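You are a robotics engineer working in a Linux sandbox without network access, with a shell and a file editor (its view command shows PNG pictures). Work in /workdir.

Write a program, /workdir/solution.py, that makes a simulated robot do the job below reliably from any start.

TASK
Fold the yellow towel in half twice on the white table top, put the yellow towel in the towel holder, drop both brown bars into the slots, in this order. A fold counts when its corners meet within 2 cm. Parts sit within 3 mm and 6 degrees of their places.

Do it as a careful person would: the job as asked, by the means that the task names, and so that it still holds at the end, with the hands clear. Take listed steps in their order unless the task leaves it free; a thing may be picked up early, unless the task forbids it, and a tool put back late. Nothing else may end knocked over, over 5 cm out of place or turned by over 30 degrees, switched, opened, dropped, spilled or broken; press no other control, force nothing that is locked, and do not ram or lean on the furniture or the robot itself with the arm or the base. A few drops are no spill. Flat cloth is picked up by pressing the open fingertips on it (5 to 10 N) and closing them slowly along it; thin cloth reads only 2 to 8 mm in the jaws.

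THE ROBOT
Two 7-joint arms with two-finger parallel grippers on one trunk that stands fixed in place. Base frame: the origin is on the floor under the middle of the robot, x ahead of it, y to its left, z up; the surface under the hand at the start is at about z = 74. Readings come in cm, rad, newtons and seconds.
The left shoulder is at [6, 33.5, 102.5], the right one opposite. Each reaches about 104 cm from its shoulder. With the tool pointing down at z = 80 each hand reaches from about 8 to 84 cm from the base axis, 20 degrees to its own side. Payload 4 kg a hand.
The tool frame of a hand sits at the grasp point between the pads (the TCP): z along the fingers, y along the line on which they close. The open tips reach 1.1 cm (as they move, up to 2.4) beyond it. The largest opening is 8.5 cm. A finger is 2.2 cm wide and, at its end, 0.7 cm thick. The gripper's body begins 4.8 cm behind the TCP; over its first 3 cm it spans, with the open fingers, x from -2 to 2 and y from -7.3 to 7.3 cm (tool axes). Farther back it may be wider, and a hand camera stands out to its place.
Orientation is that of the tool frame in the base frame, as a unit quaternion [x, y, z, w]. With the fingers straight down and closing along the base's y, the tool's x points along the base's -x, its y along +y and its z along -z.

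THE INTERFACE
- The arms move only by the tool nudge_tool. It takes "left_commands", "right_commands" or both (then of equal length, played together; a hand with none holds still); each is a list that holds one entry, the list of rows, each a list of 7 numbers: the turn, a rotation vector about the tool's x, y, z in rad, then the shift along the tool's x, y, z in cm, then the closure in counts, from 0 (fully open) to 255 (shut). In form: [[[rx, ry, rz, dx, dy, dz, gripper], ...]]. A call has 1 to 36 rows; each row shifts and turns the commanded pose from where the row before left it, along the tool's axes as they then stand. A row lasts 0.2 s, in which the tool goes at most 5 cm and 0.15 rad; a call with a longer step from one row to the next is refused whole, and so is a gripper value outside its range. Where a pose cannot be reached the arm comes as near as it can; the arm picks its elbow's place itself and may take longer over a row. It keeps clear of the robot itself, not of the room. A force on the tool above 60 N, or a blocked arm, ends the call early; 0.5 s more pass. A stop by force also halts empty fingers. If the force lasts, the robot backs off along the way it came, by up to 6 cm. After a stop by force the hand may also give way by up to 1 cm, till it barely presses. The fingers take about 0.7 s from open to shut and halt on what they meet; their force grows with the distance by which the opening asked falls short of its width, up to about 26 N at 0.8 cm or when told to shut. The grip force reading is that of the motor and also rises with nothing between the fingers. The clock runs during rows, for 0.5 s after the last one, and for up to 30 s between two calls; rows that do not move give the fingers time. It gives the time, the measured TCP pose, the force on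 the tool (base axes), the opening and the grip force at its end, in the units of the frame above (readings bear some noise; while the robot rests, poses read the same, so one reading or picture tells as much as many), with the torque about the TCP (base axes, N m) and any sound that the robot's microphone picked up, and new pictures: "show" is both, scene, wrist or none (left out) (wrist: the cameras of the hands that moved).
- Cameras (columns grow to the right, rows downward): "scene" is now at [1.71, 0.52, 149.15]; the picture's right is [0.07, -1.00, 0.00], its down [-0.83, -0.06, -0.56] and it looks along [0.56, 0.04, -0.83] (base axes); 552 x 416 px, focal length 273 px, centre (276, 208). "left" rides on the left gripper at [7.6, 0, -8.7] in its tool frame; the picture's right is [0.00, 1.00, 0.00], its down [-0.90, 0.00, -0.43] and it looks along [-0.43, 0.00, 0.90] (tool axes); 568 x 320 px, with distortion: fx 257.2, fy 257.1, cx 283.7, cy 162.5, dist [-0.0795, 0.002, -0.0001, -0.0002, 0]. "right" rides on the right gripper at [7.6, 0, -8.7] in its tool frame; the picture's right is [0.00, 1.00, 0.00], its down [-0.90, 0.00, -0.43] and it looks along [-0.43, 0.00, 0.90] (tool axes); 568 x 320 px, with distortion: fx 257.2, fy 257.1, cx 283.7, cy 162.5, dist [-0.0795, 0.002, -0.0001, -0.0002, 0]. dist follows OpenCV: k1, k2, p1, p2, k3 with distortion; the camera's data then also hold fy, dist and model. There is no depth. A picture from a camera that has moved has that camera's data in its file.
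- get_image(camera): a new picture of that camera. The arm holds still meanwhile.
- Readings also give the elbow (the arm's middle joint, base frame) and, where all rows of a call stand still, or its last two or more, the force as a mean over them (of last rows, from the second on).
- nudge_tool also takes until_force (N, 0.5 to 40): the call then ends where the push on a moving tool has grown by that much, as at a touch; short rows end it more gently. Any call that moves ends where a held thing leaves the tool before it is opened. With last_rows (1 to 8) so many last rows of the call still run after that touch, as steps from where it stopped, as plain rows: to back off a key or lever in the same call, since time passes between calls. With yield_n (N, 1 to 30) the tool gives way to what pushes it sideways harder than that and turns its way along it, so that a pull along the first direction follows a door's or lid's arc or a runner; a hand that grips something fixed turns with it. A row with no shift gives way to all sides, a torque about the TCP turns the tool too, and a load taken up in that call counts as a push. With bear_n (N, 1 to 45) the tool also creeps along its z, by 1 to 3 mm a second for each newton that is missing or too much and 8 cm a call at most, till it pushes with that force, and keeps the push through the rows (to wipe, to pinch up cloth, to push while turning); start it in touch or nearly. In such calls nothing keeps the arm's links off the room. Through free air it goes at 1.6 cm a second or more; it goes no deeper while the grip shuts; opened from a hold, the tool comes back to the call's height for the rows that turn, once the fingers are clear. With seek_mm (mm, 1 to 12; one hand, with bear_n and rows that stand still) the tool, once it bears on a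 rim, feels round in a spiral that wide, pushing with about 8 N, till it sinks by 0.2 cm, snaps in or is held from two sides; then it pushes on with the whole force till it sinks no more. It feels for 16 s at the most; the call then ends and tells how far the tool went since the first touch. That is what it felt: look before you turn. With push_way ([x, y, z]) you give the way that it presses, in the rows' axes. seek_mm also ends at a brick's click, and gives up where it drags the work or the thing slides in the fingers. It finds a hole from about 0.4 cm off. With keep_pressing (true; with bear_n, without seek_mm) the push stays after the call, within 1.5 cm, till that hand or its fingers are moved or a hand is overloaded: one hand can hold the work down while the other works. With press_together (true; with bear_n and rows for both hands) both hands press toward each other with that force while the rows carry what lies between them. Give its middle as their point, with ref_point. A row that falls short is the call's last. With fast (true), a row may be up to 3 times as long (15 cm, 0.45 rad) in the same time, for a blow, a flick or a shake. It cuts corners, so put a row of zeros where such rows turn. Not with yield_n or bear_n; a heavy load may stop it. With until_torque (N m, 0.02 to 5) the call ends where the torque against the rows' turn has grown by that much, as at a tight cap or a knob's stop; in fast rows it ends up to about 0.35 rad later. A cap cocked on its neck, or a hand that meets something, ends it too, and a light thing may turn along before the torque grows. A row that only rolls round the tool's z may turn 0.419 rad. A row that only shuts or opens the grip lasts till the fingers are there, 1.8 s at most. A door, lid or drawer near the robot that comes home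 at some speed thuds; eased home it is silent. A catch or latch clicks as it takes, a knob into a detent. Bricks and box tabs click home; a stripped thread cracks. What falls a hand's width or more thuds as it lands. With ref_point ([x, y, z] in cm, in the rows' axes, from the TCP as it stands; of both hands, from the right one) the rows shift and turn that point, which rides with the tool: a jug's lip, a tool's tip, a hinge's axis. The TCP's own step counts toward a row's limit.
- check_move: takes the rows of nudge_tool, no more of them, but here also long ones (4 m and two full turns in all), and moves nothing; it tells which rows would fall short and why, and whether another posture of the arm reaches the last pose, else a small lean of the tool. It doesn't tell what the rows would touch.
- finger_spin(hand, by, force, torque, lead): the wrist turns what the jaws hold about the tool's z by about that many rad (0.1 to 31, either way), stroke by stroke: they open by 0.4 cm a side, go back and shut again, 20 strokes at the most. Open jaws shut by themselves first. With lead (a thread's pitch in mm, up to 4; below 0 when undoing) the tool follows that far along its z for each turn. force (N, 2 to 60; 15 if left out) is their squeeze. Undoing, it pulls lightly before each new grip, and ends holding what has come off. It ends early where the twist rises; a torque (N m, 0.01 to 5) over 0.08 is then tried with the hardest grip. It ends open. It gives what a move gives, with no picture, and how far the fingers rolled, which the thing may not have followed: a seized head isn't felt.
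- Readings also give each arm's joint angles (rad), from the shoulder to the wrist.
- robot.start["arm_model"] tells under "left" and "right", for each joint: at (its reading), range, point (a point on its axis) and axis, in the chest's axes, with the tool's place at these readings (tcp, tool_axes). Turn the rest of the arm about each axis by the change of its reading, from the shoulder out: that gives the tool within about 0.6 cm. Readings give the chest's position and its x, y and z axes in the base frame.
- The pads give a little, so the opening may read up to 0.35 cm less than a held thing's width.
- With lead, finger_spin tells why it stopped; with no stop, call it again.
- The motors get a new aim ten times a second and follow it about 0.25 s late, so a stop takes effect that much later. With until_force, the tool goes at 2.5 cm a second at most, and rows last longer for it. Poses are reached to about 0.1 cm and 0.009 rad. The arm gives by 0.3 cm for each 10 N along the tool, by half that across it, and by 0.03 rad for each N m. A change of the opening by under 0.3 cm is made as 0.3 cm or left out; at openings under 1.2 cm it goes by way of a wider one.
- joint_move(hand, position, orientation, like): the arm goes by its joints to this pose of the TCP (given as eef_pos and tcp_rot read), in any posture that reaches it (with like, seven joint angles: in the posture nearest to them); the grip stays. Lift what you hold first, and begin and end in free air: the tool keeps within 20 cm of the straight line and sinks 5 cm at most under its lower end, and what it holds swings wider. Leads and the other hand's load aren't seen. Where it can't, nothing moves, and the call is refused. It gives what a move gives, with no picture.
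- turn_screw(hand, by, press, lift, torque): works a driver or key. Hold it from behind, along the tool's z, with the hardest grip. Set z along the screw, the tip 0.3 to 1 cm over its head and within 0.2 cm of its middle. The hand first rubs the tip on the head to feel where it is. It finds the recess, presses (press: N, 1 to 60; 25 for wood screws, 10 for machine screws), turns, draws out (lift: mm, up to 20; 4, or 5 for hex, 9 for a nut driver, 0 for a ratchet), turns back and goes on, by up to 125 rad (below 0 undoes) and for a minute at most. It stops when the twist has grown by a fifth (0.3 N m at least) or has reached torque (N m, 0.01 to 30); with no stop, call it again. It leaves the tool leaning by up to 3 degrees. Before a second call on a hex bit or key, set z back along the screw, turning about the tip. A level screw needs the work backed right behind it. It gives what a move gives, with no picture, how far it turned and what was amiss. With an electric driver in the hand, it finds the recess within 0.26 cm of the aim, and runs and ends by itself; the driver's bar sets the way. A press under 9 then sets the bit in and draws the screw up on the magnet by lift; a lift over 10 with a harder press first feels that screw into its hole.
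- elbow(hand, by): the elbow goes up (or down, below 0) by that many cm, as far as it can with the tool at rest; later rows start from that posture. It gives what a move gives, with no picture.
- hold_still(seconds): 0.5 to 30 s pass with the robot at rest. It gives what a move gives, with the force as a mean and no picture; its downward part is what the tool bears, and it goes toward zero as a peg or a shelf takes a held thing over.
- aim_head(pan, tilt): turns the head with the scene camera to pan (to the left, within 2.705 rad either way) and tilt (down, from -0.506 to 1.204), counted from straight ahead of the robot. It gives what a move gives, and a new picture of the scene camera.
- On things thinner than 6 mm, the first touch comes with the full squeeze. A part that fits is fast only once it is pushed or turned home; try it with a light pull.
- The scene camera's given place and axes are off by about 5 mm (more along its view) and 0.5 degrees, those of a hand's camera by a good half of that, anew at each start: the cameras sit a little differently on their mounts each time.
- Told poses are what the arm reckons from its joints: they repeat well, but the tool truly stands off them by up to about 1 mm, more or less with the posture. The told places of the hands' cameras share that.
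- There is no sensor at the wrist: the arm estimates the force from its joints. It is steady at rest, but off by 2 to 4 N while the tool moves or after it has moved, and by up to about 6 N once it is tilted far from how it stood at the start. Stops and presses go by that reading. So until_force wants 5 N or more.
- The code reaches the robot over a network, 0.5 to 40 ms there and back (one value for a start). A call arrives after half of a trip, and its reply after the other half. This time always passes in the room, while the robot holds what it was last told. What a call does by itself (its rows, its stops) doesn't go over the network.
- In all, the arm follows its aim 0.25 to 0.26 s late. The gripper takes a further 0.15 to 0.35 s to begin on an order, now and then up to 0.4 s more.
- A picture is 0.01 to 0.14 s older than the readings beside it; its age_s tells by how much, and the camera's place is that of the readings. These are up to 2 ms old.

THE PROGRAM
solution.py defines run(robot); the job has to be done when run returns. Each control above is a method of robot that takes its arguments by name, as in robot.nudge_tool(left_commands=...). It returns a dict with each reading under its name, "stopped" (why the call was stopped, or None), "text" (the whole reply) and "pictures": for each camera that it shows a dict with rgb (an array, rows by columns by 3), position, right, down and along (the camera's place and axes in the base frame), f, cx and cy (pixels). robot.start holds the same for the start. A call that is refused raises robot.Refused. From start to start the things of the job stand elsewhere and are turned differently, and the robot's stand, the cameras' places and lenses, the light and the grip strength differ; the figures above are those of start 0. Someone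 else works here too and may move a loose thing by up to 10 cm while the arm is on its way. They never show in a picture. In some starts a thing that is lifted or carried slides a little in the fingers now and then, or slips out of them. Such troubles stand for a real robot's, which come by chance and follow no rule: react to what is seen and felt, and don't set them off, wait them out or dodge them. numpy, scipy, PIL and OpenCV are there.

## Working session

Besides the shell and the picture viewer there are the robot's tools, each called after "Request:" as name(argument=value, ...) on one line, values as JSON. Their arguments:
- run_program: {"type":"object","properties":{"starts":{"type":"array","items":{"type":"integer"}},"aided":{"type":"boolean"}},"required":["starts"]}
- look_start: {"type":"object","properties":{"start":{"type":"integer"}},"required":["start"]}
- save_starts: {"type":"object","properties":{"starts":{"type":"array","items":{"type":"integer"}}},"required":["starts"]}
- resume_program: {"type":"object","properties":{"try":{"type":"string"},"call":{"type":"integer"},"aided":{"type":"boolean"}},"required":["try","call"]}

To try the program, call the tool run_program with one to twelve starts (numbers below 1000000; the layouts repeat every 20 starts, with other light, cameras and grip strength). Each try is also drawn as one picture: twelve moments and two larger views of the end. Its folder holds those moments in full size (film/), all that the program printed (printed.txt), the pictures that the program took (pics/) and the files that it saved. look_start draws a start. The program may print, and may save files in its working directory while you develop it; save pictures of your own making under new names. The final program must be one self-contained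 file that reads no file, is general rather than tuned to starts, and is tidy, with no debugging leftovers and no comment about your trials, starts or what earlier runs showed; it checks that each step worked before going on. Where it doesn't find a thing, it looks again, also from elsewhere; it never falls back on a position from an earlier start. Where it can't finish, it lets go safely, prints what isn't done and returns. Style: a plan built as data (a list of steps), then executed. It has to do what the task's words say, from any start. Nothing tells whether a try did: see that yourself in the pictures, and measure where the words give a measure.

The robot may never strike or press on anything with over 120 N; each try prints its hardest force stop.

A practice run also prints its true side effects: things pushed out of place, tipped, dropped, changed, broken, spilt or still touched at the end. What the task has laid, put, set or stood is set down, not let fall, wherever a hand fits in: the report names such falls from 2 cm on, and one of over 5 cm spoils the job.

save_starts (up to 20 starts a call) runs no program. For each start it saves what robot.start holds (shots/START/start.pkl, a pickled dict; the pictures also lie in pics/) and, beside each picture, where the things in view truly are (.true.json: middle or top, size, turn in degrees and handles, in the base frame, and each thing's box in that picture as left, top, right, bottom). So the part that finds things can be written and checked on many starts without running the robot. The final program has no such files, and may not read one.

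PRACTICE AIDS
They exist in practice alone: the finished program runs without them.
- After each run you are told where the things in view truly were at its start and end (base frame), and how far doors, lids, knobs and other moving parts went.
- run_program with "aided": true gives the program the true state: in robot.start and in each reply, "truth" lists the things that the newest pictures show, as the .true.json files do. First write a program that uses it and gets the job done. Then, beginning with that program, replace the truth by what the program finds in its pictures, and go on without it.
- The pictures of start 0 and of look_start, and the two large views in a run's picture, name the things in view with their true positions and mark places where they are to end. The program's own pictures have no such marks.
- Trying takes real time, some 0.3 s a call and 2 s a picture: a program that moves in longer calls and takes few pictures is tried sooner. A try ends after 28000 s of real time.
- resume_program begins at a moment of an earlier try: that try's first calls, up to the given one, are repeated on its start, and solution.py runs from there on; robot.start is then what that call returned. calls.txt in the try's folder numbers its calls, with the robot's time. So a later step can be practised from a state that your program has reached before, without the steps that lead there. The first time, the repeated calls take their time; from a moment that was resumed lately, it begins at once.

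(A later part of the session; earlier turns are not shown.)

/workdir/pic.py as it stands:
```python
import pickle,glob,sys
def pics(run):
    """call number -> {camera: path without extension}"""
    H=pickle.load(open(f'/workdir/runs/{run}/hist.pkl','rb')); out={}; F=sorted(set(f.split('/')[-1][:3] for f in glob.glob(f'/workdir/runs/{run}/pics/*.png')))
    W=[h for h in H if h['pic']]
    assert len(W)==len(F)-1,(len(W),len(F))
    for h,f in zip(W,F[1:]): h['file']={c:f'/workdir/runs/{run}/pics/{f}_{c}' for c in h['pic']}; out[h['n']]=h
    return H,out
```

```bash
cd /workdir && cat src/e_job.py
```

```text
# ---------------------------------------------------------------- what is known of the table

CALIBRATION_LOOKS = [(-7, -6, 19, 30), (0, -6, 15, 90), (7, -3, 19, 180), (8, -28, 21, 180)]


class Job:
    """The robot and the latest knowledge of where things are."""

    def __init__(self, robot):
        self.rig = Rig(robot)
        self.holder = None      # its Place
        self.bench = None       # a free spot on the table that both hands reach
        self.towel = None       # its middle
        self.filled = set()     # the sides, 1 (far) or -1 (near), whose slots hold a bar
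        self.astray = []        # Places of bars that lie on the holder outside the slots

    def near_holder(self, dx, dy, z):
        return at(self.holder.middle + turn(Z * self.holder.angle) @ [dx, dy, 0], z)

    def park_right(self):
        self.rig.seat("right", np.array([36.0, -58.0, 100.0]), -QUARTER)

    def park_left(self):
        self.rig.seat("left", np.array([38.0, 24.0, 112.0]), QUARTER)

    def scene_views(self):
        """The scene camera's picture, then more of them with the arms out of the way and the head turned."""
        yield self.rig.look("scene")
        self.park_right()
        self.park_left()
        for pan in (0.45, -0.45, 0.0):
            self.rig.robot.aim_head(pan=pan, tilt=1.0)
            yield self.rig.look("scene")

    def let_go(self):
        """Lowers what the hands hold, opens them and lifts them clear."""
        rig = self.rig
        holding = [hand for hand in HANDS if 0.12 < rig.gap(hand) < BAR_WIDTH + 0.6]
        if holding:
            rig.shift(holding, Z * (TABLE + 0.6 - min(rig.tip(hand)[2] for hand in holding)), 0, 1.0, until_force=7)
            rig.fingers(holding, [2.6, 4.0])
        for hand in HANDS:
            if rig.tip(hand)[2] < TABLE + 17:
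                rig.fingers([hand], [4.0])
                rig.shift([hand], Z * (TABLE + 18 - rig.tip(hand)[2]), 4.0)


def look_at_holder(job):
    """Measures the holder's place from above, searching for it if need be; returns the view."""
    def guesses():
        if job.holder:
            yield job.holder
        yield from filter(None, (spot_holder(view, (50, 25), 25) for view in job.scene_views()))

    for job.holder in guesses():
        for height in (18, 24):
            job.rig.seat("left", job.near_holder(0, -7, TABLE + height), job.holder.angle + QUARTER)
            view = job.rig.look("left")
            if place := measure_holder(view, job.holder):
                job.holder = place
                return view
    raise Trouble("the holder was not found")


def surveyed(job):
    return job.bench is not None


def survey(job):
    """Finds the holder and calibrates the left hand's camera on it."""
    rig = job.rig
    job.park_right()
    look_at_holder(job)
    views = []
    for dx, dy, height, yaw in CALIBRATION_LOOKS:
        rig.move({"left": tip_pose("left", job.near_holder(dx, dy, TABLE + height), np.radians(yaw), OPEN)})
        views.append(rig.look("left"))
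    place, mount = fit_holder(views, job.holder, calibrate=True)
    require(place and (abs(mount) < 5 * MOUNT_PLAY).all(), "the looks at the holder do not agree")
    job.holder, rig.mounts["left"] = place, mount
    job.bench = at(place.middle + [np.clip(50 - place.middle[0], -1.5, 7), -30.5, 0], TABLE)


# ---------------------------------------------------------------- the towel

class Grip(namedtuple("Grip", "spans yaws")):
    """Both hands on one line across the towel, at `spans` from its middle, jaws square to the line."""

    def tips(self, line):
        return {hand: line.middle + span * way(line.angle) for hand, span in zip(HANDS, self.spans)}

    def poses(self, line, z, gap=0.0, tilts=(0, 0), toward=X, level=False):
        return {hand: tip_pose(hand, at(tip, z), line.angle + yaw, gap, np.cross(Z, toward) * np.radians(tilt), level)
                for (hand, tip), yaw, tilt in zip(self.tips(line).items(), self.yaws, tilts)}


# How a hanging towel is laid: its size along the way, how far it hangs from the fingertips, the runs before and
# after it unrolls, and the hands' tilts at the beginning and at the end.
Lay = namedtuple("Lay", "length hang lead drag tilts_first tilts_last")

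FIRST_GRIP = Grip((13.5, -13.5), (np.pi, -np.pi))
SECOND_GRIP = Grip((8.7, -7.5), (np.pi, 0.0))
CARRY_GRIP = Grip((8.2, -7.8), (np.pi, 0.0))
FIRST_LAY = Lay(TOWEL_LENGTH / 2, 19.1, 4.5, 3.5, (0, 0), (10, 10))
SECOND_LAY = Lay(TOWEL_WIDTH / 2, 13.1, 4.5, 3.5, (0, 0), (10, 10))
HOLDER_LAY = Lay(TOWEL_WIDTH / 2, 11.25, 3.5, 1.0, (15, 38), (0, 20))
TOWEL_SIZES = [(TOWEL_WIDTH, TOWEL_LENGTH), (TOWEL_LENGTH / 2, TOWEL_WIDTH), (TOWEL_LENGTH / 2, TOWEL_WIDTH / 2)]
CLOTH_PRESS = 7
CREASE_SHIFT = 0.35
SECOND_GAP, SECOND_SLACK, SECOND_SHIFT = 4.9, 0.0, 0.0
SPINE_INSET, SPINE_REACH = 4.3, 5.2


def measure_towel(job, folds):
    """The corners of the towel's outline, seen from above; searches for it if need be."""
    def guesses():
        for _ in range(0 if job.towel is None else 3):
            yield job.towel
        for view in job.scene_views():
            if (found := spot_towel(view)) is not None:
                yield found
                yield job.towel

    rig = job.rig
    for guess in guesses():
        rig.seat("right", at(guess - [9, 28, 0], TABLE + 21), 0.0 if folds else -np.pi)
        rig.seat("left", at(guess + [TOWEL_SIZES[folds][0] / 2 - 5, 3, 0], TABLE + 21), np.pi, swivel=SWIVEL_OUT)
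        view = rig.look("left")
        corners = towel_corners(view, guess, TABLE + 0.2 * (1 + folds))
        found = spot_towel(view) if corners is None else corners.mean(0)
        job.towel = guess if found is None else found
        if corners is not None and apart(guess, job.towel) < 4:
            return corners
    raise Trouble("the towel's outline was not seen")


def has_size(corners, folds, tolerance):
    return (abs(side_lengths(corners) - np.tile(TOWEL_SIZES[folds], 2)) < tolerance).all()


def folded(job, folds):
    return has_size(measure_towel(job, folds), folds, 1.6)


def hover(job, poses, corners):
    job.rig.move(poses)
    require(cloth_areas(job.rig.look("left"), corners, 2.0)[1] < 12, "the towel has been moved")


def require_cloth(rig):
    require(all(rig.gap(hand) > 0.1 for hand in HANDS), "a hand does not hold the towel")


def finish_pinch(rig):
    """Keeps pressing till both hands have shut."""
    for _ in range(3):
        if all(rig.state[hand + "_grasp_force"] > 10 for hand in HANDS):
            break
        rig.fingers(HANDS, [0] * 3, bear_n=CLOTH_PRESS)
    require_cloth(rig)


def pinch(job, grip, line, corners, gap, slack=0.0):
    """Presses the open fingertips on the cloth to either side of a line and shuts them along it.

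    Before they shut, the hands draw apart by `slack` each, which smooths the cloth between them.
    """
    rig = job.rig
    landing = grip._replace(spans=grip.spans - slack * np.sign(grip.spans))
    hover(job, landing.poses(line, TABLE + 10, gap, level=True), corners)
    rig.move(landing.poses(line, TABLE + 1, gap, level=True), 2.0)
    rig.fingers(HANDS, [gap] * 8, bear_n=CLOTH_PRESS)
    if slack:
        now = {hand: rig.pose(hand, gap) for hand in HANDS}
        rig.follow([{hand: p._replace(point=p.point + side * share * slack * way(line.angle))
                     for (hand, p), side in zip(now.items(), (1, -1))} for share in steps(4)], bear_n=CLOTH_PRESS)
    rig.fingers(HANDS, [*blend(gap, 1.0, steps(5)), 0], bear_n=CLOTH_PRESS)
    finish_pinch(rig)


def pinch_spine(job, grip, line, corners, reach):
    """Pinches the folded edge: one fingertip rests on the cloth at `line`, the other sweeps the edge up to it."""
    rig = job.rig
    inward = way(line.angle + QUARTER)
    upright = grip.poses(line, TABLE, level=True)

    def poses(z, gap):
        result = {}
        for hand, tip in grip.tips(line).items():
            axes = turn(np.cross(inward, Z) * np.arcsin(0.25 / (gap + 0.7))) @ upright[hand].axes
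            jaws = axes[:, 1] * np.sign(axes[:, 1] @ inward)
            result[hand] = Pose(at(tip, z) - jaws * gap / 2 - axes[:, 2] * tip_depth(gap), axes, gap)
        return result

    hover(job, poses(TABLE + 10, reach), corners)
    rig.move(poses(TABLE + 1.3, reach), 2.0)
    rig.fingers(HANDS, [reach] * 8, bear_n=CLOTH_PRESS)
    offsets = {hand: rig.pose(hand, None).point - pose.point for hand, pose in poses(TABLE, reach).items()}
    gaps = list(np.linspace(reach, 1.3, 12))
    # The fingers lag a row behind their orders, so each row's pose is that for the opening before.
    rig.follow([{hand: Pose(p.point + offsets[hand], p.axes, order) for hand, p in poses(TABLE, gap).items()}
                for gap, order in zip(gaps + [1.0] * 3, gaps[1:] + [0] * 4)], bear_n=CLOTH_PRESS)
    finish_pinch(rig)


def lift(rig, grip, line, height):
    """Lifts the pinched towel till it hangs free; returns the line that the fingertips are on."""
    rig.follow([grip.poses(line, TABLE + 0.2 + height * share) for share in steps(10)])
    require_cloth(rig)
    return Place(at(line.middle, TABLE + 0.2 + height), line.angle)


def lay_path(lay, goal, toward):
    """Fingertip places that land the hanging towel's hem, unroll the rest from there and pull it straight."""
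    low = 0.75
    runs = np.cumsum([0, lay.lead, 1.05 * (lay.hang - 0.8 - low), lay.drag])
    heights = [lay.hang + 2.2, lay.hang - 0.8, low, low]
    start = goal + toward * (lay.hang - lay.length / 2 - runs[-1])
    return [(start + toward * run + Z * np.interp(run, runs, heights), run / runs[-1])
            for run in np.unique(np.r_[np.linspace(0, runs[-1], int(runs[-1] / 0.9)), runs].round(3))]


def swing(rig, grip, line, goal, tilts_from, tilts_to, toward):
    """Carries the hanging towel, at its height, to another line."""
    z = line.middle[2]
    rig.follow([grip.poses(Place(blend(line.middle, goal.middle, s), blend(line.angle, goal.angle, s)), z,
                           tilts=blend(np.array(tilts_from), np.array(tilts_to), s), toward=toward) for s in eased(18)])
    require_cloth(rig)
    return Place(at(goal.middle, z), goal.angle)


def lay_down(rig, grip, line, lay, goal, toward):
    """Carries the hanging towel on and lays it flat, with its middle at the goal and its fold foremost."""
    path = lay_path(lay, goal, toward)
    line = swing(rig, grip, line, Place(path[0][0], heading(toward) + QUARTER), lay.tilts_first, lay.tilts_first, toward)
    first, last = np.array(lay.tilts_first), np.array(lay.tilts_last)
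    lead_in = [(blend(line.middle, path[0][0], share), 0) for share in steps(4)]
    rig.follow([grip.poses(Place(point, line.angle), point[2], tilts=blend(first, last, share ** 2), toward=toward)
                for point, share in lead_in + path])
    rig.fingers(HANDS, [1.9, 3.8])
    rig.shift(HANDS, Z * 10, 3.8)


def fold(job, grip, line, lay, goal, toward):
    """Lifts the towel by its pinched middle, so that the halves hang together, and lays them down."""
    job.towel = goal
    lay_down(job.rig, grip, lift(job.rig, grip, line, lay.hang + 4.7), lay, goal, toward)


def fold_once(job):
    far_left, near_left, near_right, far_right = corners = measure_towel(job, 0)
    require(has_size(corners, 0, 9), "the towel does not lie spread out")
    angle = heading(far_left - near_left + far_right - near_right)
    line = Place(job.towel + way(angle + QUARTER) * CREASE_SHIFT, angle)
    pinch(job, FIRST_GRIP, line, corners, 4.6, slack=0.45)
    fold(job, FIRST_GRIP, line, FIRST_LAY, job.bench, X)


def fold_twice(job):
    _, near_left, near_right, _ = corners = measure_towel(job, 1)
    require(has_size(corners, 1, 5), "the towel does not lie folded once")
    angle = heading(near_left - near_right) - QUARTER
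    line = Place((near_left + near_right) / 2 + way(angle) * side_lengths(corners)[::2].mean() / 2
                 + way(angle + QUARTER) * SECOND_SHIFT, angle)
    pinch(job, SECOND_GRIP, line, corners, SECOND_GAP, SECOND_SLACK)
    fold(job, SECOND_GRIP, line, SECOND_LAY, job.bench + Y * 1.5, -Y)


def stowed(job):
    if apart(job.towel, job.holder.middle) > HOLDER_SIZE[1] / 2:
        return False
    job.park_right()
    view = look_at_holder(job)
    rim = np.array([job.near_holder(x * HOLDER_SIZE[0] / 2, y * HOLDER_SIZE[1] / 2, HOLDER_RIM)
                    for x, y in ((1, 1), (-1, 1), (-1, -1), (1, -1))])
    within, beyond = cloth_areas(view, rim, 0.0)
    return within > np.prod(TOWEL_SIZES[2]) / 3 and beyond < 5


def stow_towel(job):
    rig, grip, lay = job.rig, CARRY_GRIP, HOLDER_LAY
    _, _, near_right, far_right = corners = measure_towel(job, 2)
    require(has_size(corners, 2, 5) and apart(job.towel, job.holder.middle) > 19, "the towel does not lie folded on the table")
    angle = heading(far_right - near_right)
    line = Place((near_right + far_right) / 2 + way(angle + QUARTER) * SPINE_INSET, angle)
    pinch_spine(job, grip, line, corners, SPINE_REACH)
    line = lift(rig, grip, Place(line.middle - way(angle + QUARTER) * 0.5, angle), 18.8)
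    halfway = Place(blend(line.middle, job.holder.middle, 0.6), job.holder.angle)
    line = swing(rig, grip, line, halfway, (0, 0), lay.tilts_first, -Y)
    rig.raise_elbow("left")
    for _ in range(3):
        line = swing(rig, grip, line, job.holder, lay.tilts_first, lay.tilts_first, -Y)
        was, job.holder = job.holder, measure_holder(rig.look("left"), job.holder) or job.holder
        if apart(was.middle, job.holder.middle) < 2:
            break
    job.towel = job.holder.middle
    lay_down(rig, grip, line, lay, job.near_holder(0, 0.3, HOLDER_FLOOR), way(job.holder.angle - QUARTER))


# ---------------------------------------------------------------- the bars

BAR_OPENING = 4.2
BAR_GRIP_HEIGHT = 0.4       # of the fingertips over the bar's underside
TABLE_CLEARANCE = 3.2       # of a carried bar's underside
SLOT_CLEARANCE = SLOT_TOP - SLOT_BOTTOM + 1.6
SIDES = (1, -1)
LEFT_REACH = 62             # from the shoulder, with the hand upright
ROLL = np.radians(58)       # a bar let go at this tilt settles on its next face


def bar_pose(hand, bar, rise, gap, back=0.0, aside=0.0):
    """The hand across a bar, `rise` over the height of the grip and `back` from its middle toward the camera."""
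    tip = bar.middle + turn(Z * bar.angle) @ [-back, aside, BAR_GRIP_HEIGHT + rise]
    return {hand: tip_pose(hand, tip, bar.angle, gap, level=True)}


def slot_place(job, side):
    return Place(job.near_holder(side * SLOT_OFFSET, 0, SLOT_BOTTOM), job.holder.angle + QUARTER)


def bar_ends(bar):
    along = way(bar.angle) * np.cos(bar.slope) + Z * np.sin(bar.slope)
    return bar.middle + np.outer([1, -1], along) * BAR_LENGTH / 2


def in_slot(job, bar, side):
    slot = slot_place(job, side)
    errors = (bar_ends(bar) - slot.middle) @ turn(Z * slot.angle)
    return (abs(errors[:, 1:]) < [0.6, 1.1]).all() and abs(errors[:, 0].mean()) < 1.2


def locate_bar(job, hand, bar):
    """Measures the bar that lies about here; returns its place and whether it lies on its side."""
    rig = job.rig
    lowest = np.radians(15 if hand == "left" else -172)
    bar = bar._replace(angle=lowest + (bar.angle - lowest) % np.pi)
    rig.seat(hand, at(bar.middle - way(bar.angle) * 6.5, TABLE + 19), bar.angle)
    for _ in range(4):
        views = []
        for aside in (np.copysign(5, (SHOULDER[hand] - bar.middle) @ way(bar.angle + QUARTER)), 0):
            rig.move(bar_pose(hand, bar, 11, OPEN, back=6.5, aside=aside))
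            views.append(rig.look(hand))
        was, (bar, rolled) = bar, measure_bar(views[1], views[0], bar.middle)
        require(abs(bar.middle[2] - TABLE - 4) < 6, "what was seen is no bar")
        if np.linalg.norm(was.middle - bar.middle) < 1.5 and way(was.angle) @ way(bar.angle) > 0.995:
            return bar, rolled
    raise Trouble("the bar does not lie still")


def bars_seated(job, count):
    """Looks which slots hold a bar, and notes any bar that lies on the holder outside them."""
    guesses = spot_bars(look_at_holder(job), at(job.holder.middle, SLOT_BOTTOM), 12)
    bars = [locate_bar(job, "left", guess)[0] for guess in guesses]
    job.filled = {side for side in SIDES for bar in bars if in_slot(job, bar, side)}
    job.astray = [bar for bar in bars if not any(in_slot(job, bar, side) for side in SIDES)]
    return len(job.filled) >= count


def nearer_hand(bar):
    return "left" if apart(bar.middle, SHOULDER["left"]) < LEFT_REACH or bar.middle[1] > 0 else "right"


def find_loose_bar(job):
    """The hand for the next bar, the bar's place, and whether it lies on its side."""
    def guesses():
        while job.astray:
            yield job.astray.pop()
        for view in job.scene_views():
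            seated = [view.on_plane(view.pixels(slot_place(job, side).middle), TABLE) for side in job.filled]
            for bar in sorted(spot_bars(view, job.bench - Y * 15, 42), key=lambda bar: -bar.middle[1]):
                if all(apart(bar.middle, other) > 5 for other in seated):
                    yield bar

    for guess in guesses():
        hand = nearer_hand(guess)
        if hand == "left":
            job.park_right()
        try:
            bar, rolled = locate_bar(job, hand, guess)
        except (Trouble, job.rig.robot.Refused):
            continue
        if not any(in_slot(job, bar, side) for side in SIDES):
            return hand, bar, rolled
    raise Trouble("no loose bar was found")


def require_bar(rig, hand):
    require(abs(rig.gap(hand) - BAR_WIDTH) < 0.5, "the bar is not in the fingers")


def settle(rig, goal):
    """Goes to a pose and takes out what error is left."""
    rig.move(goal, 2.0)
    rig.move(goal)


def take_bar(job, hand, bar, height):
    """Grips a bar in its middle and lifts its underside to a height; returns how far back of the middle it is held."""
    rig = job.rig
    settle(rig, bar_pose(hand, bar, 3, BAR_OPENING))
    rig.move(bar_pose(hand, bar, 0, BAR_OPENING), 0.5, until_force=10)
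    require(rig.tip(hand)[2] < bar.middle[2] + BAR_HEIGHT - 0.7, "the fingers met something")
    rig.fingers([hand], [3.0, 2.2, 0, 0])
    require_bar(rig, hand)
    held = (bar.middle - rig.tip(hand)) @ way(bar.angle)
    rig.shift([hand], Z * (height - bar.middle[2]), 0)
    require_bar(rig, hand)
    return held


def lies_flat(bar):
    return (abs(bar_ends(bar)[:, 2] - TABLE) < 0.8).all()


def bring_to_bench(job, hand, bar, rolled):
    """Sets a bar down upright where the left hand reaches it; returns that place."""
    rig = job.rig
    goal = Place(at((job.bench[0], min(job.bench[1], job.holder.middle[1] - 30)), TABLE), np.copysign(QUARTER, SHOULDER[hand][1]))
    droop = abs(np.sin(bar.slope)) * BAR_LENGTH / 2
    height = TABLE + TABLE_CLEARANCE if lies_flat(bar) else max(bar.middle[2], SLOT_TOP) + droop + 1.5
    take_bar(job, hand, bar._replace(middle=at(bar.middle, TABLE)) if lies_flat(bar) else bar, height)
    rig.move(bar_pose(hand, goal, height - TABLE, 0), 2.0)
    require_bar(rig, hand)
    down = bar_pose(hand, goal, 0.05, 0)[hand]
    if rolled and lies_flat(bar):
        roll, axis = turn(-Y * ROLL), goal.middle + Z * BAR_HEIGHT / 2
        down = Pose(axis + Z * 1.2 + roll @ (down.point - axis), roll @ down.axes, 0)
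        rig.move({hand: down._replace(point=down.point + Z * 2)}, 2.0)
    rig.move({hand: down}, 0.4, until_force=7)
    rig.fingers([hand], [2.6] * 2)
    rig.shift([hand], -5 * down.axes[:, 2], 2.6, 1.0)
    rig.shift([hand], Z * 10, BAR_OPENING, 2.5)
    if hand == "right":
        job.park_right()
    return goal


def line_up(job, side, held):
    """Holds the bar over its slots, following the holder if that has been moved."""
    rig = job.rig
    for _ in range(5):
        settle(rig, bar_pose("left", slot_place(job, side), SLOT_CLEARANCE, 0, back=held))
        require_bar(rig, "left")
        place, _ = fit_holder([rig.look("left")], job.holder)
        if place is None:
            rig.move(bar_pose("left", slot_place(job, 0), 13, 0, back=7), 2.0)
            place = measure_holder(rig.look("left"), job.holder)
            require(place, "the holder is not where it was seen")
        was, job.holder = job.holder, place
        if apart(was.middle, place.middle) < 0.5:
            return
    raise Trouble("the holder does not stand still")


def slot_bar(job):
    rig, side = job.rig, max(set(SIDES) - job.filled)
    hand, bar, rolled = find_loose_bar(job)
    for _ in range(3):
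        if hand == "left" and lies_flat(bar) and not rolled:
            break
        guess = bring_to_bench(job, hand, bar, rolled)
        hand, (bar, rolled) = "left", locate_bar(job, "left", guess)
    require(not rolled, "the bar lies on its side")
    held = take_bar(job, "left", Place(at(bar.middle, TABLE), bar.angle), SLOT_BOTTOM + SLOT_CLEARANCE)
    line_up(job, side, held)
    settle(rig, bar_pose("left", slot_place(job, side), SLOT_CLEARANCE - 0.8, 0, back=held))
    rig.move(bar_pose("left", slot_place(job, side), 0, 0, back=held), 0.25, until_force=5)
    require_bar(rig, "left")
    if rig.tip("left")[2] > SLOT_BOTTOM + BAR_GRIP_HEIGHT + 0.7:
        rig.fingers(["left"], [0] * 3, bear_n=8, seek_mm=4)
    rig.fingers(["left"], [2.6, BAR_OPENING])
    rig.shift(["left"], Z * 10, BAR_OPENING)


def hands_clear(job):
    return all(job.rig.tip(hand)[2] > TABLE + 24 for hand in HANDS)


def clear_hands(job):
    job.park_right()
    job.park_left()
```

```bash
cd /workdir && for s in 2 3 7 14 16 18; do echo "=== $s"; cat runs/015_start$s/log.txt | cut -c1-200; done; cat runs/015_start0/log.txt
```

```text
=== 2
#0 t=0 find the holder
 #6 holder [-0.29,0.21] 0.46 -90.0 [39.0,35.5]
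  mount [-0.1,-0.24,0.32] [-0.12,-0.28,0.09]
 #18 holder [-0.05,0.02] 0.04 -90.0 [39.0,35.5]
#18 t=26 fold the towel in half
 #24 towel sides [28.3,41.8,30.3,42.0] mid-err [-0.0,-0.1] own [[0.1,-41.7,0.0],[-29.2,-41.4,0.0],[-29.2,0.0,0.0]] F1 41.7 41.4 M 51.0 top 75.0
   #34 gaps 0.32 0.4
   #36 hang [[0.6,-0.7,0.0],[-28.7,-0.4,0.8],[-29.5,-0.1,2.4]] gaps 0.29 0.24
 #46 towel sides [21.1,31.0,20.0,29.3] mid-err [0.0,0.2] own [[0.4,0.8,-0.2],[1.1,-28.7,-0.2],[1.8,-29.9,-0.2]] F1 0.9 1.4 M 30.7 top 76.3
#46 t=96 fold the towel in half again
 #50 towel sides [21.1,30.8,20.0,29.3] mid-err [0.0,0.2] own [[0.4,0.8,-0.2],[1.1,-28.7,-0.2],[1.8,-29.9,-0.2]] F1 0.9 1.4 M 30.7 top 76.3
   #56 gaps 0.35 0.96
   #58 hang [[8.8,2.1,-6.0],[12.5,-5.6,-6.0],[0.8,-2.8,-1.4]] gaps 0.35 0.83
 #68 towel sides [28.4,13.8,20.1,26.4] mid-err [0.7,2.2] own [[13.5,7.8,-0.1],[14.9,-3.0,-0.1],[-0.2,-0.5,-0.1]] F1 15.6 15.3 M 16.0 top 77.6
 #72 towel sides [28.0,14.5,20.3,26.0] mid-err [0.6,2.1] own [[13.5,7.8,-0.1],[14.9,-3.0,-0.1],[-0.2,-0.5,-0.1]] F1 15.6 15.3 M 16.0 top 77.6
  PRINT fold the towel in half again: the towel does not lie folded once
 #76 towel sides [27.7,14.2,20.2,25.7] mid-err [0.7,2.1] own [[13.5,7.8,-0.1],[14.9,-3.0,-0.1],[-0.2,-0.5,-0.1]] F1 15.6 15.3 M 16.0 top 77.6
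 #80 towel sides [28.5,14.0,20.2,26.5] mid-err [0.7,2.2] own [[13.5,7.8,-0.1],[14.9,-3.0,-0.1],[-0.2,-0.5,-0.1]] F1 15.6 15.3 M 16.0 top 77.6
  PRINT fold the towel in half again: the towel does not lie folded once
 #84 towel sides [28.0,14.2,20.2,26.1] mid-err [0.7,2.2] own [[13.5,7.8,-0.1],[14.9,-3.0,-0.1],[-0.2,-0.5,-0.1]] F1 15.6 15.3 M 16.0 top 77.6
  PRINT Not done: fold the towel in half again; put the towel in the holder; set one bar into its slots; set the other bar into its slots
=== 3
#0 t=0 find the holder
 #6 holder [0.34,0.17] -0.22 -90.0 [54.0,40.5]
  mount [-0.05,0.29,-0.15] [0.08,-0.19,0.08]
 #18 holder [0.02,-0.01] 0.09 -90.0 [54.0,40.5]
#18 t=26 fold the towel in half
 #24 towel sides [28.8,41.7,29.4,41.9] mid-err [0.2,-0.1] own [[7.6,-41.0,0.0],[-21.2,-46.1,0.0],[-28.8,-5.4,0.0]] F1 41.7 41.4 M 50.9 top 75.0
   #34 gaps 0.28 0.28
   #36 hang [[-0.4,-0.6,0.1],[-29.3,-5.4,0.7],[-29.4,-5.2,0.1]] gaps 0.24 0.28
 #46 towel sides [20.6,29.3,20.3,29.8] mid-err [-0.2,0.0] own [[0.7,-0.2,-0.1],[1.1,-29.8,-0.1],[-0.2,-29.9,-0.1]] F1 0.7 1.3 M 29.9 top 75.5
#46 t=93 fold the towel in half again
 #50 towel sides [20.6,29.7,20.5,29.7] mid-err [-0.1,-0.0] own [[0.7,-0.2,-0.1],[1.1,-29.8,-0.1],[-0.2,-29.9,-0.1]] F1 0.7 1.3 M 29.9 top 75.5
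   #59 gaps 0.36 0.32
   #61 hang [[0.9,-0.9,-0.8],[1.3,-1.7,-0.7],[0.3,-2.4,0.0]] gaps 0.36 0.32
 #71 towel sides [20.8,15.5,21.7,15.5] mid-err [-0.2,-0.1] own [[0.5,0.0,-0.1],[0.8,-0.4,-0.3],[-0.3,-2.5,-0.3]] F1 0.5 2.4 M 2.6 top 76.8
#71 t=140 put the towel in the holder
 #75 towel sides [20.7,15.5,21.9,15.5] mid-err [-0.2,-0.2] own [[0.5,0.0,-0.1],[0.8,-0.4,-0.3],[-0.3,-2.5,-0.3]] F1 0.5 2.4 M 2.6 top 76.8
   #84 gaps 0.36 0.68
   #86 hang [[1.4,0.1,-1.7],[1.2,-0.1,-1.7],[-0.1,-0.2,-0.3]] gaps 0.32 0.36
   #88 left hand out of reach, approached as far as the arm can: row 1
 #101 holder [0.07,-0.01] 0.53 -90.0 [53.9,40.3]
 #101 stowed True M 3.1 mid [0.4,1.9] top 77.9
#101 t=200 set one bar into its slots
 #110 bar right [1.6,-64.2,75.0] err [-0.19,-0.2,1.06] -0.3 slope 0 tilt 0 
   #117 STOP stopped in row 19 (right hand): the force on the tool changed by as much as was asked; the commanded pose now 
 #129 bar left [-1.5,-30.5,75.0] err [0.11,-0.03,0.61] 0.2 slope 1 tilt 0 
 #141 holder [0.07,-0.05] 0.51 -90.0 [53.9,40.3]
 #150 holder [0.01,-0.01] 0.65 -89.0 [54.0,40.3]
 #157 bar left [6.0,0.0,79.0] err [0.08,0.04,0.49] -0.4 slope 1 tilt 0 
#157 t=280 set the other bar into its slots
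 #166 bar right [-2.2,-72.3,75.0] err [-0.15,-0.12,0.92] -0.6 slope 0 tilt 0 
   #172 STOP stopped in row 10 (right hand): the held thing left the tool; the commanded pose is now the measured one
  PRINT set the other bar into its slots: stopped in row 10 (right hand): the held thing left the tool; the commanded pose is now the measured one
 #180 holder [0.03,-0.04] 0.57 -89.0 [54.0,40.3]
 #187 bar left [6.0,0.0,79.0] err [0.07,0.0,0.4] -0.5 slope 0 tilt 0 
 #197 bar right [-0.3,-55.2,74.9] err [-0.3,-0.06,0.9] 0.2 slope -0 tilt 90 ROLLED
   #203 STOP stopped in row 7 (right hand): the held thing left the tool; the commanded pose is now the measured one
  PRINT set the other bar into its slots: stopped in row 7 (right hand): the held thing left the tool; the commanded pose is now the measured one
 #211 holder [0.03,-0.02] 0.59 -89.0 [54.0,40.3]
 #218 bar left [6.0,0.0,79.0] err [0.08,0.05,0.39] -0.4 slope 1 tilt 0 
 #229 bar left [-0.9,-46.3,74.9] err [0.08,-0.1,0.63] -0.3 slope 0 tilt 90 ROLLED
 #248 bar left [-0.6,-30.2,74.9] err [0.1,-0.03,0.48] 0.3 slope 1 tilt 90 ROLLED
 #267 bar left [-0.5,-30.3,74.9] err [0.04,-0.05,0.48] 0.2 slope 1 tilt 90 ROLLED
 #292 bar left [-0.0,-30.4,74.9] err [0.05,-0.07,0.53] 0.2 slope 1 tilt 90 ROLLED
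  PRINT set the other bar into its slots: the bar lies on its side
 #298 holder [0.04,-0.02] 0.54 -89.0 [54.0,40.3]
 #305 bar left [6.0,0.0,79.0] err [0.09,-0.06,0.61] -0.4 slope 1 tilt 0 
 #315 bar left [-0.0,-30.4,74.9] err [0.06,-0.06,0.56] 0.2 slope 1 tilt 90 ROLLED
 #340 bar left [0.4,-30.3,74.9] err [0.08,-0.07,0.48] 0.3 slope 0 tilt 90 ROLLED
 #359 bar left [-0.4,-30.3,74.9] err [0.04,-0.03,0.42] -0.4 slope 1 tilt 90 ROLLED
 #384 bar left [0.1,-30.3,74.9] err [0.03,-0.02,0.57] -0.2 slope 1 tilt 90 ROLLED
  PRINT set the other bar into its slots: the bar lies on its side
 #390 holder [0.03,-0.03] 0.54 -89.0 [54.0,40.3]
 #397 bar left [6.0,0.0,79.0] err [0.08,0.04,0.41] -0.4 slope 1 tilt 0 
 #407 bar left [0.1,-30.3,74.9] err [0.03,-0.02,0.57] -0.2 slope 1 tilt 90 ROLLED
 #432 bar left [0.2,-30.3,74.9] err [0.03,-0.05,0.65] 0.0 slope 1 tilt 90 ROLLED
 #451 bar left [-0.7,-30.3,74.9] err [0.06,-0.04,0.49] -0.2 slope 1 tilt 90 ROLLED
 #470 bar left [-0.6,-30.3,74.9] err [0.02,-0.03,0.48] 0.0 slope 1 tilt 90 ROLLED
  PRINT set the other bar into its slots: the bar lies on its side
 #476 holder [-0.0,-0.01] 0.58 -89.0 [54.0,40.3]
 #483 bar left [6.0,0.0,79.0] err [0.09,0.02,0.27] -0.4 slope 1 tilt 0 
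 #493 bar left [-0.6,-30.3,74.9] err [0.02,-0.08,0.55] 0.0 slope 1 tilt 90 ROLLED
 #512 bar left [-0.5,-30.1,74.9] err [0.02,-0.13,0.52] -0.1 slope 1 tilt 90 ROLLED
   #517 STOP stopped in row 3 (left hand): the held thing left the tool; the commanded pose is now the measured one
  PRINT set the other bar into its slots: stopped in row 3 (left hand): the held thing left the tool; the commanded pose is now the measured one
 #523 holder [0.01,-0.03] 0.54 -89.0 [54.0,40.3]
 #530 bar left [6.0,0.0,79.0] err [0.09,-0.02,0.42] -0.4 slope 1 tilt 0 
 #540 bar left [-0.8,-30.1,74.9] err [0.1,-0.09,0.5] 0.1 slope 1 tilt 90 ROLLED
 #559 bar left [-0.6,-30.2,74.9] err [0.1,-0.03,0.49] 0.0 slope 1 tilt 90 ROLLED
 #578 bar left [-0.4,-30.3,74.9] err [0.13,0.04,0.39] 0.1 slope 1 tilt 90 ROLLED
   #585 STOP stopped in row 9 (left hand): the held thing left the tool; the commanded pose is now the measured one
  PRINT set the other bar into its slots: stopped in row 9 (left hand): the held thing left the tool; the commanded pose is now the measured one
 #591 holder [0.02,-0.01] 0.59 -89.0 [54.0,40.3]
 #598 bar left [6.0,0.0,79.0] err [0.07,-0.02,0.37] -0.4 slope 1 tilt 0 
 #608 bar left [6.0,-30.2,74.9] err [0.03,-0.04,0.63] 0.5 slope 1 tilt 90 ROLLED
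 #633 bar left [0.3,-30.3,74.9] err [0.07,-0.12,0.67] 0.5 slope 1 tilt 90 ROLLED
   #640 STOP stopped in row 9 (left hand): the held thing left the tool; the commanded pose is now the measured one
  PRINT set the other bar into its slots: stopped in row 9 (left hand): the held thing left the tool; the commanded pose is now the measured one
 #646 holder [0.02,-0.01] 0.61 -89.0 [54.0,40.3]
 #653 bar left [6.0,0.0,79.0] err [0.08,-0.03,0.53] -0.4 slope 1 tilt 0 
 #663 bar left [3.2,-30.1,75.0] err [0.06,0.03,0.65] -0.0 slope 1 tilt 0 
   #670 STOP stopped in row 20 (left hand): the force on the tool changed by as much as was asked; the commanded pose now l
 #681 bar left [-1.4,-30.4,75.0] err [0.05,0.1,0.62] 0.4 slope 1 tilt 0 
   #686 STOP stopped in row 6 (left hand): the held thing left the tool; the commanded pose is now the measured one
  PRINT set the other bar into its slots: stopped in row 6 (left hand): the held thing left the tool; the commanded pose is now the measured one
 #692 holder [0.01,-0.02] 0.55 -89.0 [54.0,40.3]
 #699 bar left [6.0,0.0,79.0] err [0.1,-0.03,0.42] -0.4 slope 1 tilt 0 
 #709 bar left [-6.0,-30.5,74.9] err [0.07,-0.03,0.44] 0.5 slope 0 tilt 90 ROLLED
 #728 bar left [-0.5,-30.1,74.9] err [0.06,-0.1,0.31] -0.2 slope 1 tilt 90 ROLLED
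 #747 bar left [-0.6,-30.4,74.9] err [0.14,0.02,0.37] -0.3 slope 1 tilt 90 ROLLED
 #772 bar left [0.1,-30.3,74.9] err [0.04,-0.08,0.43] -0.2 slope 1 tilt 90 ROLLED
  PRINT set the other bar into its slots: the bar lies on its side
 #778 holder [0.02,-0.02] 0.67 -89.0 [54.0,40.3]
 #785 bar left [6.0,0.0,79.0] err [0.09,0.03,0.51] -0.4 slope 1 tilt 0 
  PRINT Not done: set the other bar into its slots
=== 7
#0 t=0 find the holder
 #6 holder [0.02,-0.07] -0.26 -90.0 [54.0,25.5]
  mount [-0.43,0.16,-0.3] [-0.02,-0.08,0.2]
 #18 holder [0.04,0.09] 0.08 -90.0 [54.0,25.5]
#18 t=34 fold the towel in half
 #24 towel sides [28.5,42.1,29.8,41.8] mid-err [0.2,0.1] own [[-1.2,-41.7,0.0],[-30.5,-40.6,0.0],[-29.2,0.8,0.0]] F1 41.7 41.4 M 50.9 top 75.0
   #34 gaps 0.9 0.27
   #35 STOP stopped in row 3 (left hand): the held thing left the tool; the commanded pose is now the measured one
  PRINT fold the towel in half: stopped in row 3 (left hand): the held thing left the tool; the commanded pose is now the measured one
 #51 towel sides [28.8,33.5,29.8,37.4] mid-err [0.9,0.0] own [[-1.6,-37.5,0.0],[-31.1,-34.7,0.0],[-30.0,-2.0,0.0]] F1 37.5 32.7 M 46.6 top 77.0
 #55 towel sides [29.3,34.0,29.9,37.6] mid-err [0.9,-0.0] own [[-1.6,-37.5,0.0],[-31.1,-34.7,0.0],[-30.0,-2.0,0.0]] F1 37.5 32.7 M 46.6 top 77.0
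   #65 gaps 0.27 0.7
   #66 STOP stopped in row 5 (right hand): the held thing left the tool; the commanded pose is now the measured one
  PRINT fold the towel in half: stopped in row 5 (right hand): the held thing left the tool; the commanded pose is now the measured one
 #82 towel sides [28.4,30.8,30.4,24.7] mid-err [-0.8,-0.2] own [[-0.7,-24.1,0.0],[-30.1,-27.5,0.0],[-29.7,2.6,0.0]] F1 24.1 30.1 M 40.8 top 78.1
 #86 towel sides [29.5,27.8,29.6,25.9] mid-err [-0.8,0.0] own [[-0.7,-24.1,0.0],[-30.1,-27.5,0.0],[-29.7,2.6,0.0]] F1 24.1 30.1 M 40.8 top 78.1
  PRINT fold the towel in half: the towel does not lie spread out
 #90 towel sides [29.2,30.9,30.0,24.7] mid-err [-0.7,-0.3] own [[-0.7,-24.1,0.0],[-30.1,-27.5,0.0],[-29.7,2.6,0.0]] F1 24.1 30.1 M 40.8 top 78.1
  PRINT Not done: fold the towel in half; fold the towel in half again; put the towel in the holder; set one bar into its slots; set the other bar into its slots
=== 14
#0 t=0 find the holder
 #6 holder [0.06,-0.25] 0.11 -90.0 [49.0,35.5]
  mount [-0.31,-0.15,-0.06] [0.26,0.14,0.01]
 #18 holder [-0.12,0.05] 0.00 -90.0 [49.0,35.5]
#18 t=26 fold the towel in half
 #24 towel sides [28.5,42.2,30.1,41.9] mid-err [-0.1,-0.1] own [[-5.3,-41.3,0.0],[-34.3,-37.4,0.0],[-29.1,3.7,0.0]] F1 41.6 41.4 M 50.9 top 75.0
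   #34 gaps 0.32 0.24
   #36 hang [[0.5,-0.9,-0.1],[-28.5,3.5,0.4],[-29.4,4.0,1.8]] gaps 0.29 0.24
 #46 towel sides [21.4,31.1,19.4,29.1] mid-err [-0.2,0.2] own [[0.5,1.0,-0.1],[1.5,-28.5,-0.1],[2.2,-29.9,-0.1]] F1 1.1 1.6 M 30.9 top 76.6
#46 t=94 fold the towel in half again
 #50 towel sides [21.4,31.0,19.4,29.2] mid-err [-0.2,0.1] own [[0.5,1.0,-0.1],[1.5,-28.5,-0.1],[2.2,-29.9,-0.1]] F1 1.1 1.6 M 30.9 top 76.6
   #56 gaps 0.4 1.08
   #58 hang [[9.1,6.2,-5.4],[8.0,-2.1,-5.4],[0.2,-3.0,-1.4]] gaps 0.36 1.08
 #68 towel sides [24.8,18.8,20.4,22.0] mid-err [0.7,2.9] own [[11.6,7.7,-0.4],[16.0,-0.8,-0.4],[-0.3,0.5,-0.4]] F1 13.9 16.4 M 16.4 top 77.0
 #72 towel sides [24.7,19.1,20.5,21.6] mid-err [0.4,2.9] own [[11.6,7.7,-0.4],[16.0,-0.8,-0.4],[-0.3,0.5,-0.4]] F1 13.9 16.4 M 16.4 top 77.0
  PRINT fold the towel in half again: the towel does not lie folded once
 #76 towel sides [24.8,18.6,20.2,21.8] mid-err [0.6,2.9] own [[11.6,7.7,-0.4],[16.0,-0.8,-0.4],[-0.3,0.5,-0.4]] F1 13.9 16.4 M 16.4 top 77.0
 #80 towel sides [24.6,19.5,20.4,21.4] mid-err [0.5,2.9] own [[11.6,7.7,-0.4],[16.0,-0.8,-0.4],[-0.3,0.5,-0.4]] F1 13.9 16.4 M 16.4 top 77.0
  PRINT fold the towel in half again: the towel does not lie folded once
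 #84 towel sides [24.9,18.5,20.2,21.9] mid-err [0.6,2.9] own [[11.6,7.7,-0.4],[16.0,-0.8,-0.4],[-0.3,0.5,-0.4]] F1 13.9 16.4 M 16.4 top 77.0
  PRINT Not done: fold the towel in half again; put the towel in the holder; set one bar into its slots; set the other bar into its slots
=== 16
#0 t=0 find the holder
 #6 holder [0.3,0.45] 0.19 -90.0 [44.0,35.5]
  mount [0.12,0.02,0.24] [0.36,-0.22,-0.07]
 #18 holder [-0.09,0.12] -0.04 -90.0 [44.0,35.5]
#18 t=26 fold the towel in half
 #24 towel sides [28.3,41.7,30.1,41.9] mid-err [0.1,0.1] own [[-0.1,-41.7,0.0],[-29.4,-41.3,0.0],[-29.3,0.0,0.0]] F1 41.7 41.3 M 50.9 top 75.0
   #34 gaps 0.29 0.25
   #36 hang [[1.9,-1.2,0.3],[-27.5,-1.2,-1.0],[-29.9,0.1,1.9]] gaps 0.29 0.25
 #46 towel sides [20.5,32.2,21.2,29.6] mid-err [-0.7,0.1] own [[0.7,2.3,-0.2],[-0.4,-27.4,-0.2],[1.9,-29.9,-0.2]] F1 2.4 3.4 M 32.2 top 75.4
 #50 towel sides [20.5,32.0,21.2,30.0] mid-err [-0.9,0.1] own [[0.7,2.3,-0.2],[-0.4,-27.4,-0.2],[1.9,-29.9,-0.2]] F1 2.4 3.4 M 32.2 top 75.4
  PRINT fold the towel in half: the towel does not lie spread out
 #54 towel sides [20.6,32.1,21.1,29.7] mid-err [-0.7,0.1] own [[0.7,2.3,-0.2],[-0.4,-27.4,-0.2],[1.9,-29.9,-0.2]] F1 2.4 3.4 M 32.2 top 75.4
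 #58 towel sides [20.5,32.4,21.3,29.8] mid-err [-0.9,0.1] own [[0.7,2.3,-0.2],[-0.4,-27.4,-0.2],[1.9,-29.9,-0.2]] F1 2.4 3.4 M 32.2 top 75.4
  PRINT fold the towel in half: the towel does not lie spread out
 #62 towel sides [20.4,32.1,21.3,29.7] mid-err [-0.7,0.1] own [[0.7,2.3,-0.2],[-0.4,-27.4,-0.2],[1.9,-29.9,-0.2]] F1 2.4 3.4 M 32.2 top 75.4
  PRINT Not done: fold the towel in half; fold the towel in half again; put the towel in the holder; set one bar into its slots; set the other bar into its slots
=== 18
#0 t=0 find the holder
 #6 holder [0.01,-0.27] -0.18 -90.0 [39.0,40.5]
  mount [-0.23,-0.17,-0.18] [0.04,0.1,0.01]
 #18 holder [0.04,-0.04] 0.06 -90.0 [39.0,40.5]
#18 t=28 fold the towel in half
 #24 towel sides [28.5,41.9,29.9,41.8] mid-err [0.1,-0.0] own [[-4.3,-41.5,0.0],[-33.4,-38.1,0.0],[-29.1,3.0,0.0]] F1 41.7 41.3 M 50.9 top 75.0
   #34 gaps 0.27 0.27
   #36 hang [[-0.4,-0.2,-0.1],[-29.6,2.9,0.6],[-29.6,3.1,0.1]] gaps 0.27 0.27
 #46 towel sides [20.7,29.7,20.7,30.1] mid-err [0.2,0.1] own [[0.3,0.1,-0.1],[0.5,-29.3,-0.1],[0.0,-29.9,0.1]] F1 0.3 0.8 M 30.0 top 75.6
#46 t=99 fold the towel in half again
 #50 towel sides [20.8,30.0,20.8,30.0] mid-err [0.2,0.0] own [[0.3,0.1,-0.1],[0.5,-29.3,-0.1],[0.0,-29.9,0.1]] F1 0.3 0.8 M 30.0 top 75.6
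   #59 gaps 0.84 0.36
   #61 hang [[1.3,0.1,-1.7],[-0.1,-3.9,0.9],[-0.1,-4.2,0.2]] gaps 0.36 0.36
 #71 towel sides [20.9,16.6,21.4,15.6] mid-err [-0.5,-0.2] own [[1.2,1.4,0.0],[-0.3,-1.7,0.1],[-0.6,-2.7,0.0]] F1 1.8 1.0 M 4.5 top 76.8
 #75 towel sides [21.0,16.8,21.5,15.7] mid-err [-0.5,-0.2] own [[1.2,1.4,0.0],[-0.3,-1.7,0.1],[-0.6,-2.7,0.0]] F1 1.8 1.0 M 4.5 top 76.8
  PRINT fold the towel in half again: the towel does not lie folded once
 #79 towel sides [20.9,16.7,21.4,15.6] mid-err [-0.4,-0.2] own [[1.2,1.4,0.0],[-0.3,-1.7,0.1],[-0.6,-2.7,0.0]] F1 1.8 1.0 M 4.5 top 76.8
 #83 towel sides [21.0,16.7,21.5,15.8] mid-err [-0.5,-0.2] own [[1.2,1.4,0.0],[-0.3,-1.7,0.1],[-0.6,-2.7,0.0]] F1 1.8 1.0 M 4.5 top 76.8
  PRINT fold the towel in half again: the towel does not lie folded once
 #87 towel sides [20.9,16.7,21.4,15.6] mid-err [-0.4,-0.2] own [[1.2,1.4,0.0],[-0.3,-1.7,0.1],[-0.6,-2.7,0.0]] F1 1.8 1.0 M 4.5 top 76.8
  PRINT Not done: fold the towel in half again; put the towel in the holder; set one bar into its slots; set the other bar into its slots
#0 t=0 find the holder
  PRINT find the holder: the holder was not found
  PRINT find the holder: the holder was not found
  PRINT find the holder: the holder was not found
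  PRINT find the holder: the holder was not found
  PRINT Not done: find the holder; fold the towel in half; fold the towel in half again; put the towel in the holder; set one bar into its slots; set the other bar into its slots
```

```bash
cd /workdir && cat off.py show.py t2.py; cat exp.py | head -330 | tail -200
```

```text
import sys,numpy as np,cv2,json,importlib.util
from pic import pics
from camlib import load
def mod(p='/workdir/final.py'):
    s=importlib.util.spec_from_file_location('fin',p); m=importlib.util.module_from_spec(s); s.loader.exec_module(m); return m
def truth(h,name): return [t for t in h['r'].get('truth',[]) if t['name']==name and 'centre' in t]
def run(r):
    a,b=r.split('_'); return pics(f'{a}_start{b}')
# show.py cols scale run:call ...   (picture at or just before that call)
import sys,cv2,numpy as np
from pic import pics
cols=int(sys.argv[1]); sc=float(sys.argv[2]); ims=[]
for a in sys.argv[3:]:
    run,n,*crop=a.split(':'); r,s=run.split('_'); H,P=pics(f'{r}_start{s}'); k=max(x for x in P if x<=int(n)); f=list(P[k]['file'].values())[0]
    im=cv2.imread(f+'.png')
    if crop: x0,y0,x1,y1=map(int,crop[0].split(',')); im=im[y0:y1,x0:x1]
    im=cv2.resize(im,None,fx=sc,fy=sc,interpolation=cv2.INTER_CUBIC if sc>1 else cv2.INTER_AREA); cv2.putText(im,f'{run}:{k}',(3,14),0,0.5,(0,0,255),1); ims.append(im)
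h=max(i.shape[0] for i in ims); w=max(i.shape[1] for i in ims); M=np.zeros((-(-len(ims)//cols)*h,cols*w,3),np.uint8)
for k,i in enumerate(ims): M[k//cols*h:k//cols*h+i.shape[0],k%cols*w:k%cols*w+i.shape[1]]=i
cv2.imwrite('/workdir/v/a.png',M)
import sys,pickle,numpy as np
run=sys.argv[1]; r,s=run.split('_'); a,b=int(sys.argv[2]),int(sys.argv[3]); hand=sys.argv[4]
H=pickle.load(open(f'runs/{r}_start{s}/hist.pkl','rb'))
for h in H:
    if a<=h['n']<=b:
        R=h['r']; k=h['kw']
        rows=k.get(hand+'_commands',[[]])[0]
        print(h['n'],h['name'],len(rows),{x:y for x,y in k.items() if 'commands' not in x and x not in('position','orientation','like')},'t',R.get('t'),'p',R.get(hand+'_eef_pos'),'F',R.get(hand+'_force'),'gap',R.get(hand+'_finger_gap'),'gf',R.get(hand+'_grasp_force'),(R.get('stopped') or '')[:60], [l for l in R.get('text','').split('\n') if 'sound' in l or 'hear' in l])
LAY={(60.0,-1.5):0,(43.3,-4.2):1,(40.0,-1.5):2,(60.8,4.1):3,(45.0,-6.5):4,(50.0,3.5):5,(50.0,-1.5):6,(53.7,-10.5):7,(49.3,-10.2):10,(55.0,3.5):12,(55.0,-1.2):14,(51.5,-7.7):19,(53.8,6.5):15,(55.0,-1.5):11}
VAR={0:(4.3,0.3),5:(4.3,0.45),7:(3.9,0.3),3:(3.9,0.45),1:(4.7,0.3),14:(4.7,0.45),
     12:(4.3,0.3),6:(4.3,0.45),10:(4.3,0.15),15:(4.3,0.6),11:(7.6,0.3),19:(7.6,0.45)}
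def transport(b,v,side,way,goal,floor,tag,drag):
    t=towel(b.last); o=np.array(t['corners']); c=np.array(t['own_corners'])
    i=np.argsort(-side*o[:,1]); a,e=o[i[:2]][np.argsort(o[i[:2],0])]; ang=np.arctan2(*(e-a)[[1,0]]); n=D(ang+np.pi/2)*-side
    m=(a+e)/2; log('   width',np.round((c-m)@n,1))
    if np.ptp((c-m)@n)>5: raise StopIteration
    inner,h=v; d=D(np.pi/2)*way; S={'left':(8.8,180,0),'right':(-8.8,0,0)}
    edge(b,m,ang,S,n,inner,h)
    if min(b.last[k+'_finger_gap'] for k in S)<0.1: raise StopIteration
    m=m+n*(inner-0.5); lift4(b,m,ang,S,93,tag)
    used=3.75*(1+(inner>6))
    if floor>74: lay6(b,m,ang,93,goal+d*(7.5-used),S,d,15-used,floor,0.8,drag,tag,(15,38),(0,20),3.5)
    else: lay5(b,m,ang,93,goal+d*(7.5-used),0,S,d,15-used,floor,0.8,drag,tag,t0=10,t1=10,lead=3.5)
    hold(b,{h:[G(2),G(4)] for h in S}); rise(b,S,tag,4)
def run(robot):
    try: job(robot)
    except StopIteration: log('gave up')
    except robot.Refused as ex: log('refused',ex)
def job(robot):
    b=Bot(robot); A.update({h:Arm(robot.start['arm_model'][h]) for h in('left','right')})
    t=towel(robot.start); H=np.array(thing(robot.start,'towel holder')[0]['centre']); k=LAY[tuple(t['centre'][:2])]; v=VAR[k]; log(v,H)
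    c=np.array(t['own_corners']); m=c.mean(0); u=c[0]-c[1]+c[3]-c[2]; ang=np.arctan2(u[1],u[0])
    seat(b,'right',up(m+[-10,-17,0],95),-180,-30); seat(b,'left',up(m+[10,15,0],95),180,22); rep(b,'seat')
    S={'left':(13.1,180,0),'right':(-13.1,-180,0)}
    pinch5(b,m,ang,S,4.6); lift4(b,m,ang,S,98,'F1 ')
    W=up(H+[np.clip(50-H[0],-1.5,7),-30.5,0],74)
    lay5(b,m,ang,98,W+D(0)*8.6,np.pi/2,S,D(0),19.1,74,0.7,3.5,'F1 '); hold(b,{h:[G(1.8),G(3.5)] for h in S}); rise(b,S,'F1 ',3.5,'none')
    view(b,{'right':(up(W+[-4,-15,0],93),-60),'left':(up(W+[6,12,0],93),225)},'none')
    seat(b,'left',up(W+[9,10,0],93),180,22)
    view(b,{'right':(up(W+[-10,-8,0],93),0),'left':(up(W+[9,8,0],93),180)}); rep(b,'seat')
    c=np.array(towel(b.last)['own_corners']); w=c[0]-c[1]; ang=np.arctan2(w[1],w[0])-np.pi/2; m=(c[0]+c[1])/2*0.6+(c[2]+c[3])/2*0.4+D(ang)*10.3
    S={'left':(8.6,180,0),'right':(-8.6,0,0)}; leg=1.875
    pinch5(b,m,ang,S,4.9); lift4(b,m,ang,S,92,'F2 ')
    W=up(W+[0,1.5,0],74)
    lay5(b,m,ang,92,W+D(-np.pi/2)*(7.5-leg),0,S,D(-np.pi/2),15-leg,74,0.7,3.5,'F2 '); hold(b,{h:[G(1.8),G(3.5)] for h in S}); rise(b,S,'F2 ',3.5)
    transport(b,v,-1,-1,W,74,'T1 ',2.5)
    transport(b,v,-1,1,W,74,'T2 ',2.5)
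    transport(b,v,1,-1,up(H+[0,1,0],74),74.8,'T3 ',1.0)
    view(b,{'right':([45,H[1]-45,95],0),'left':(up(H+[5,-8,0],93),180)}); rep(b,'end')
```

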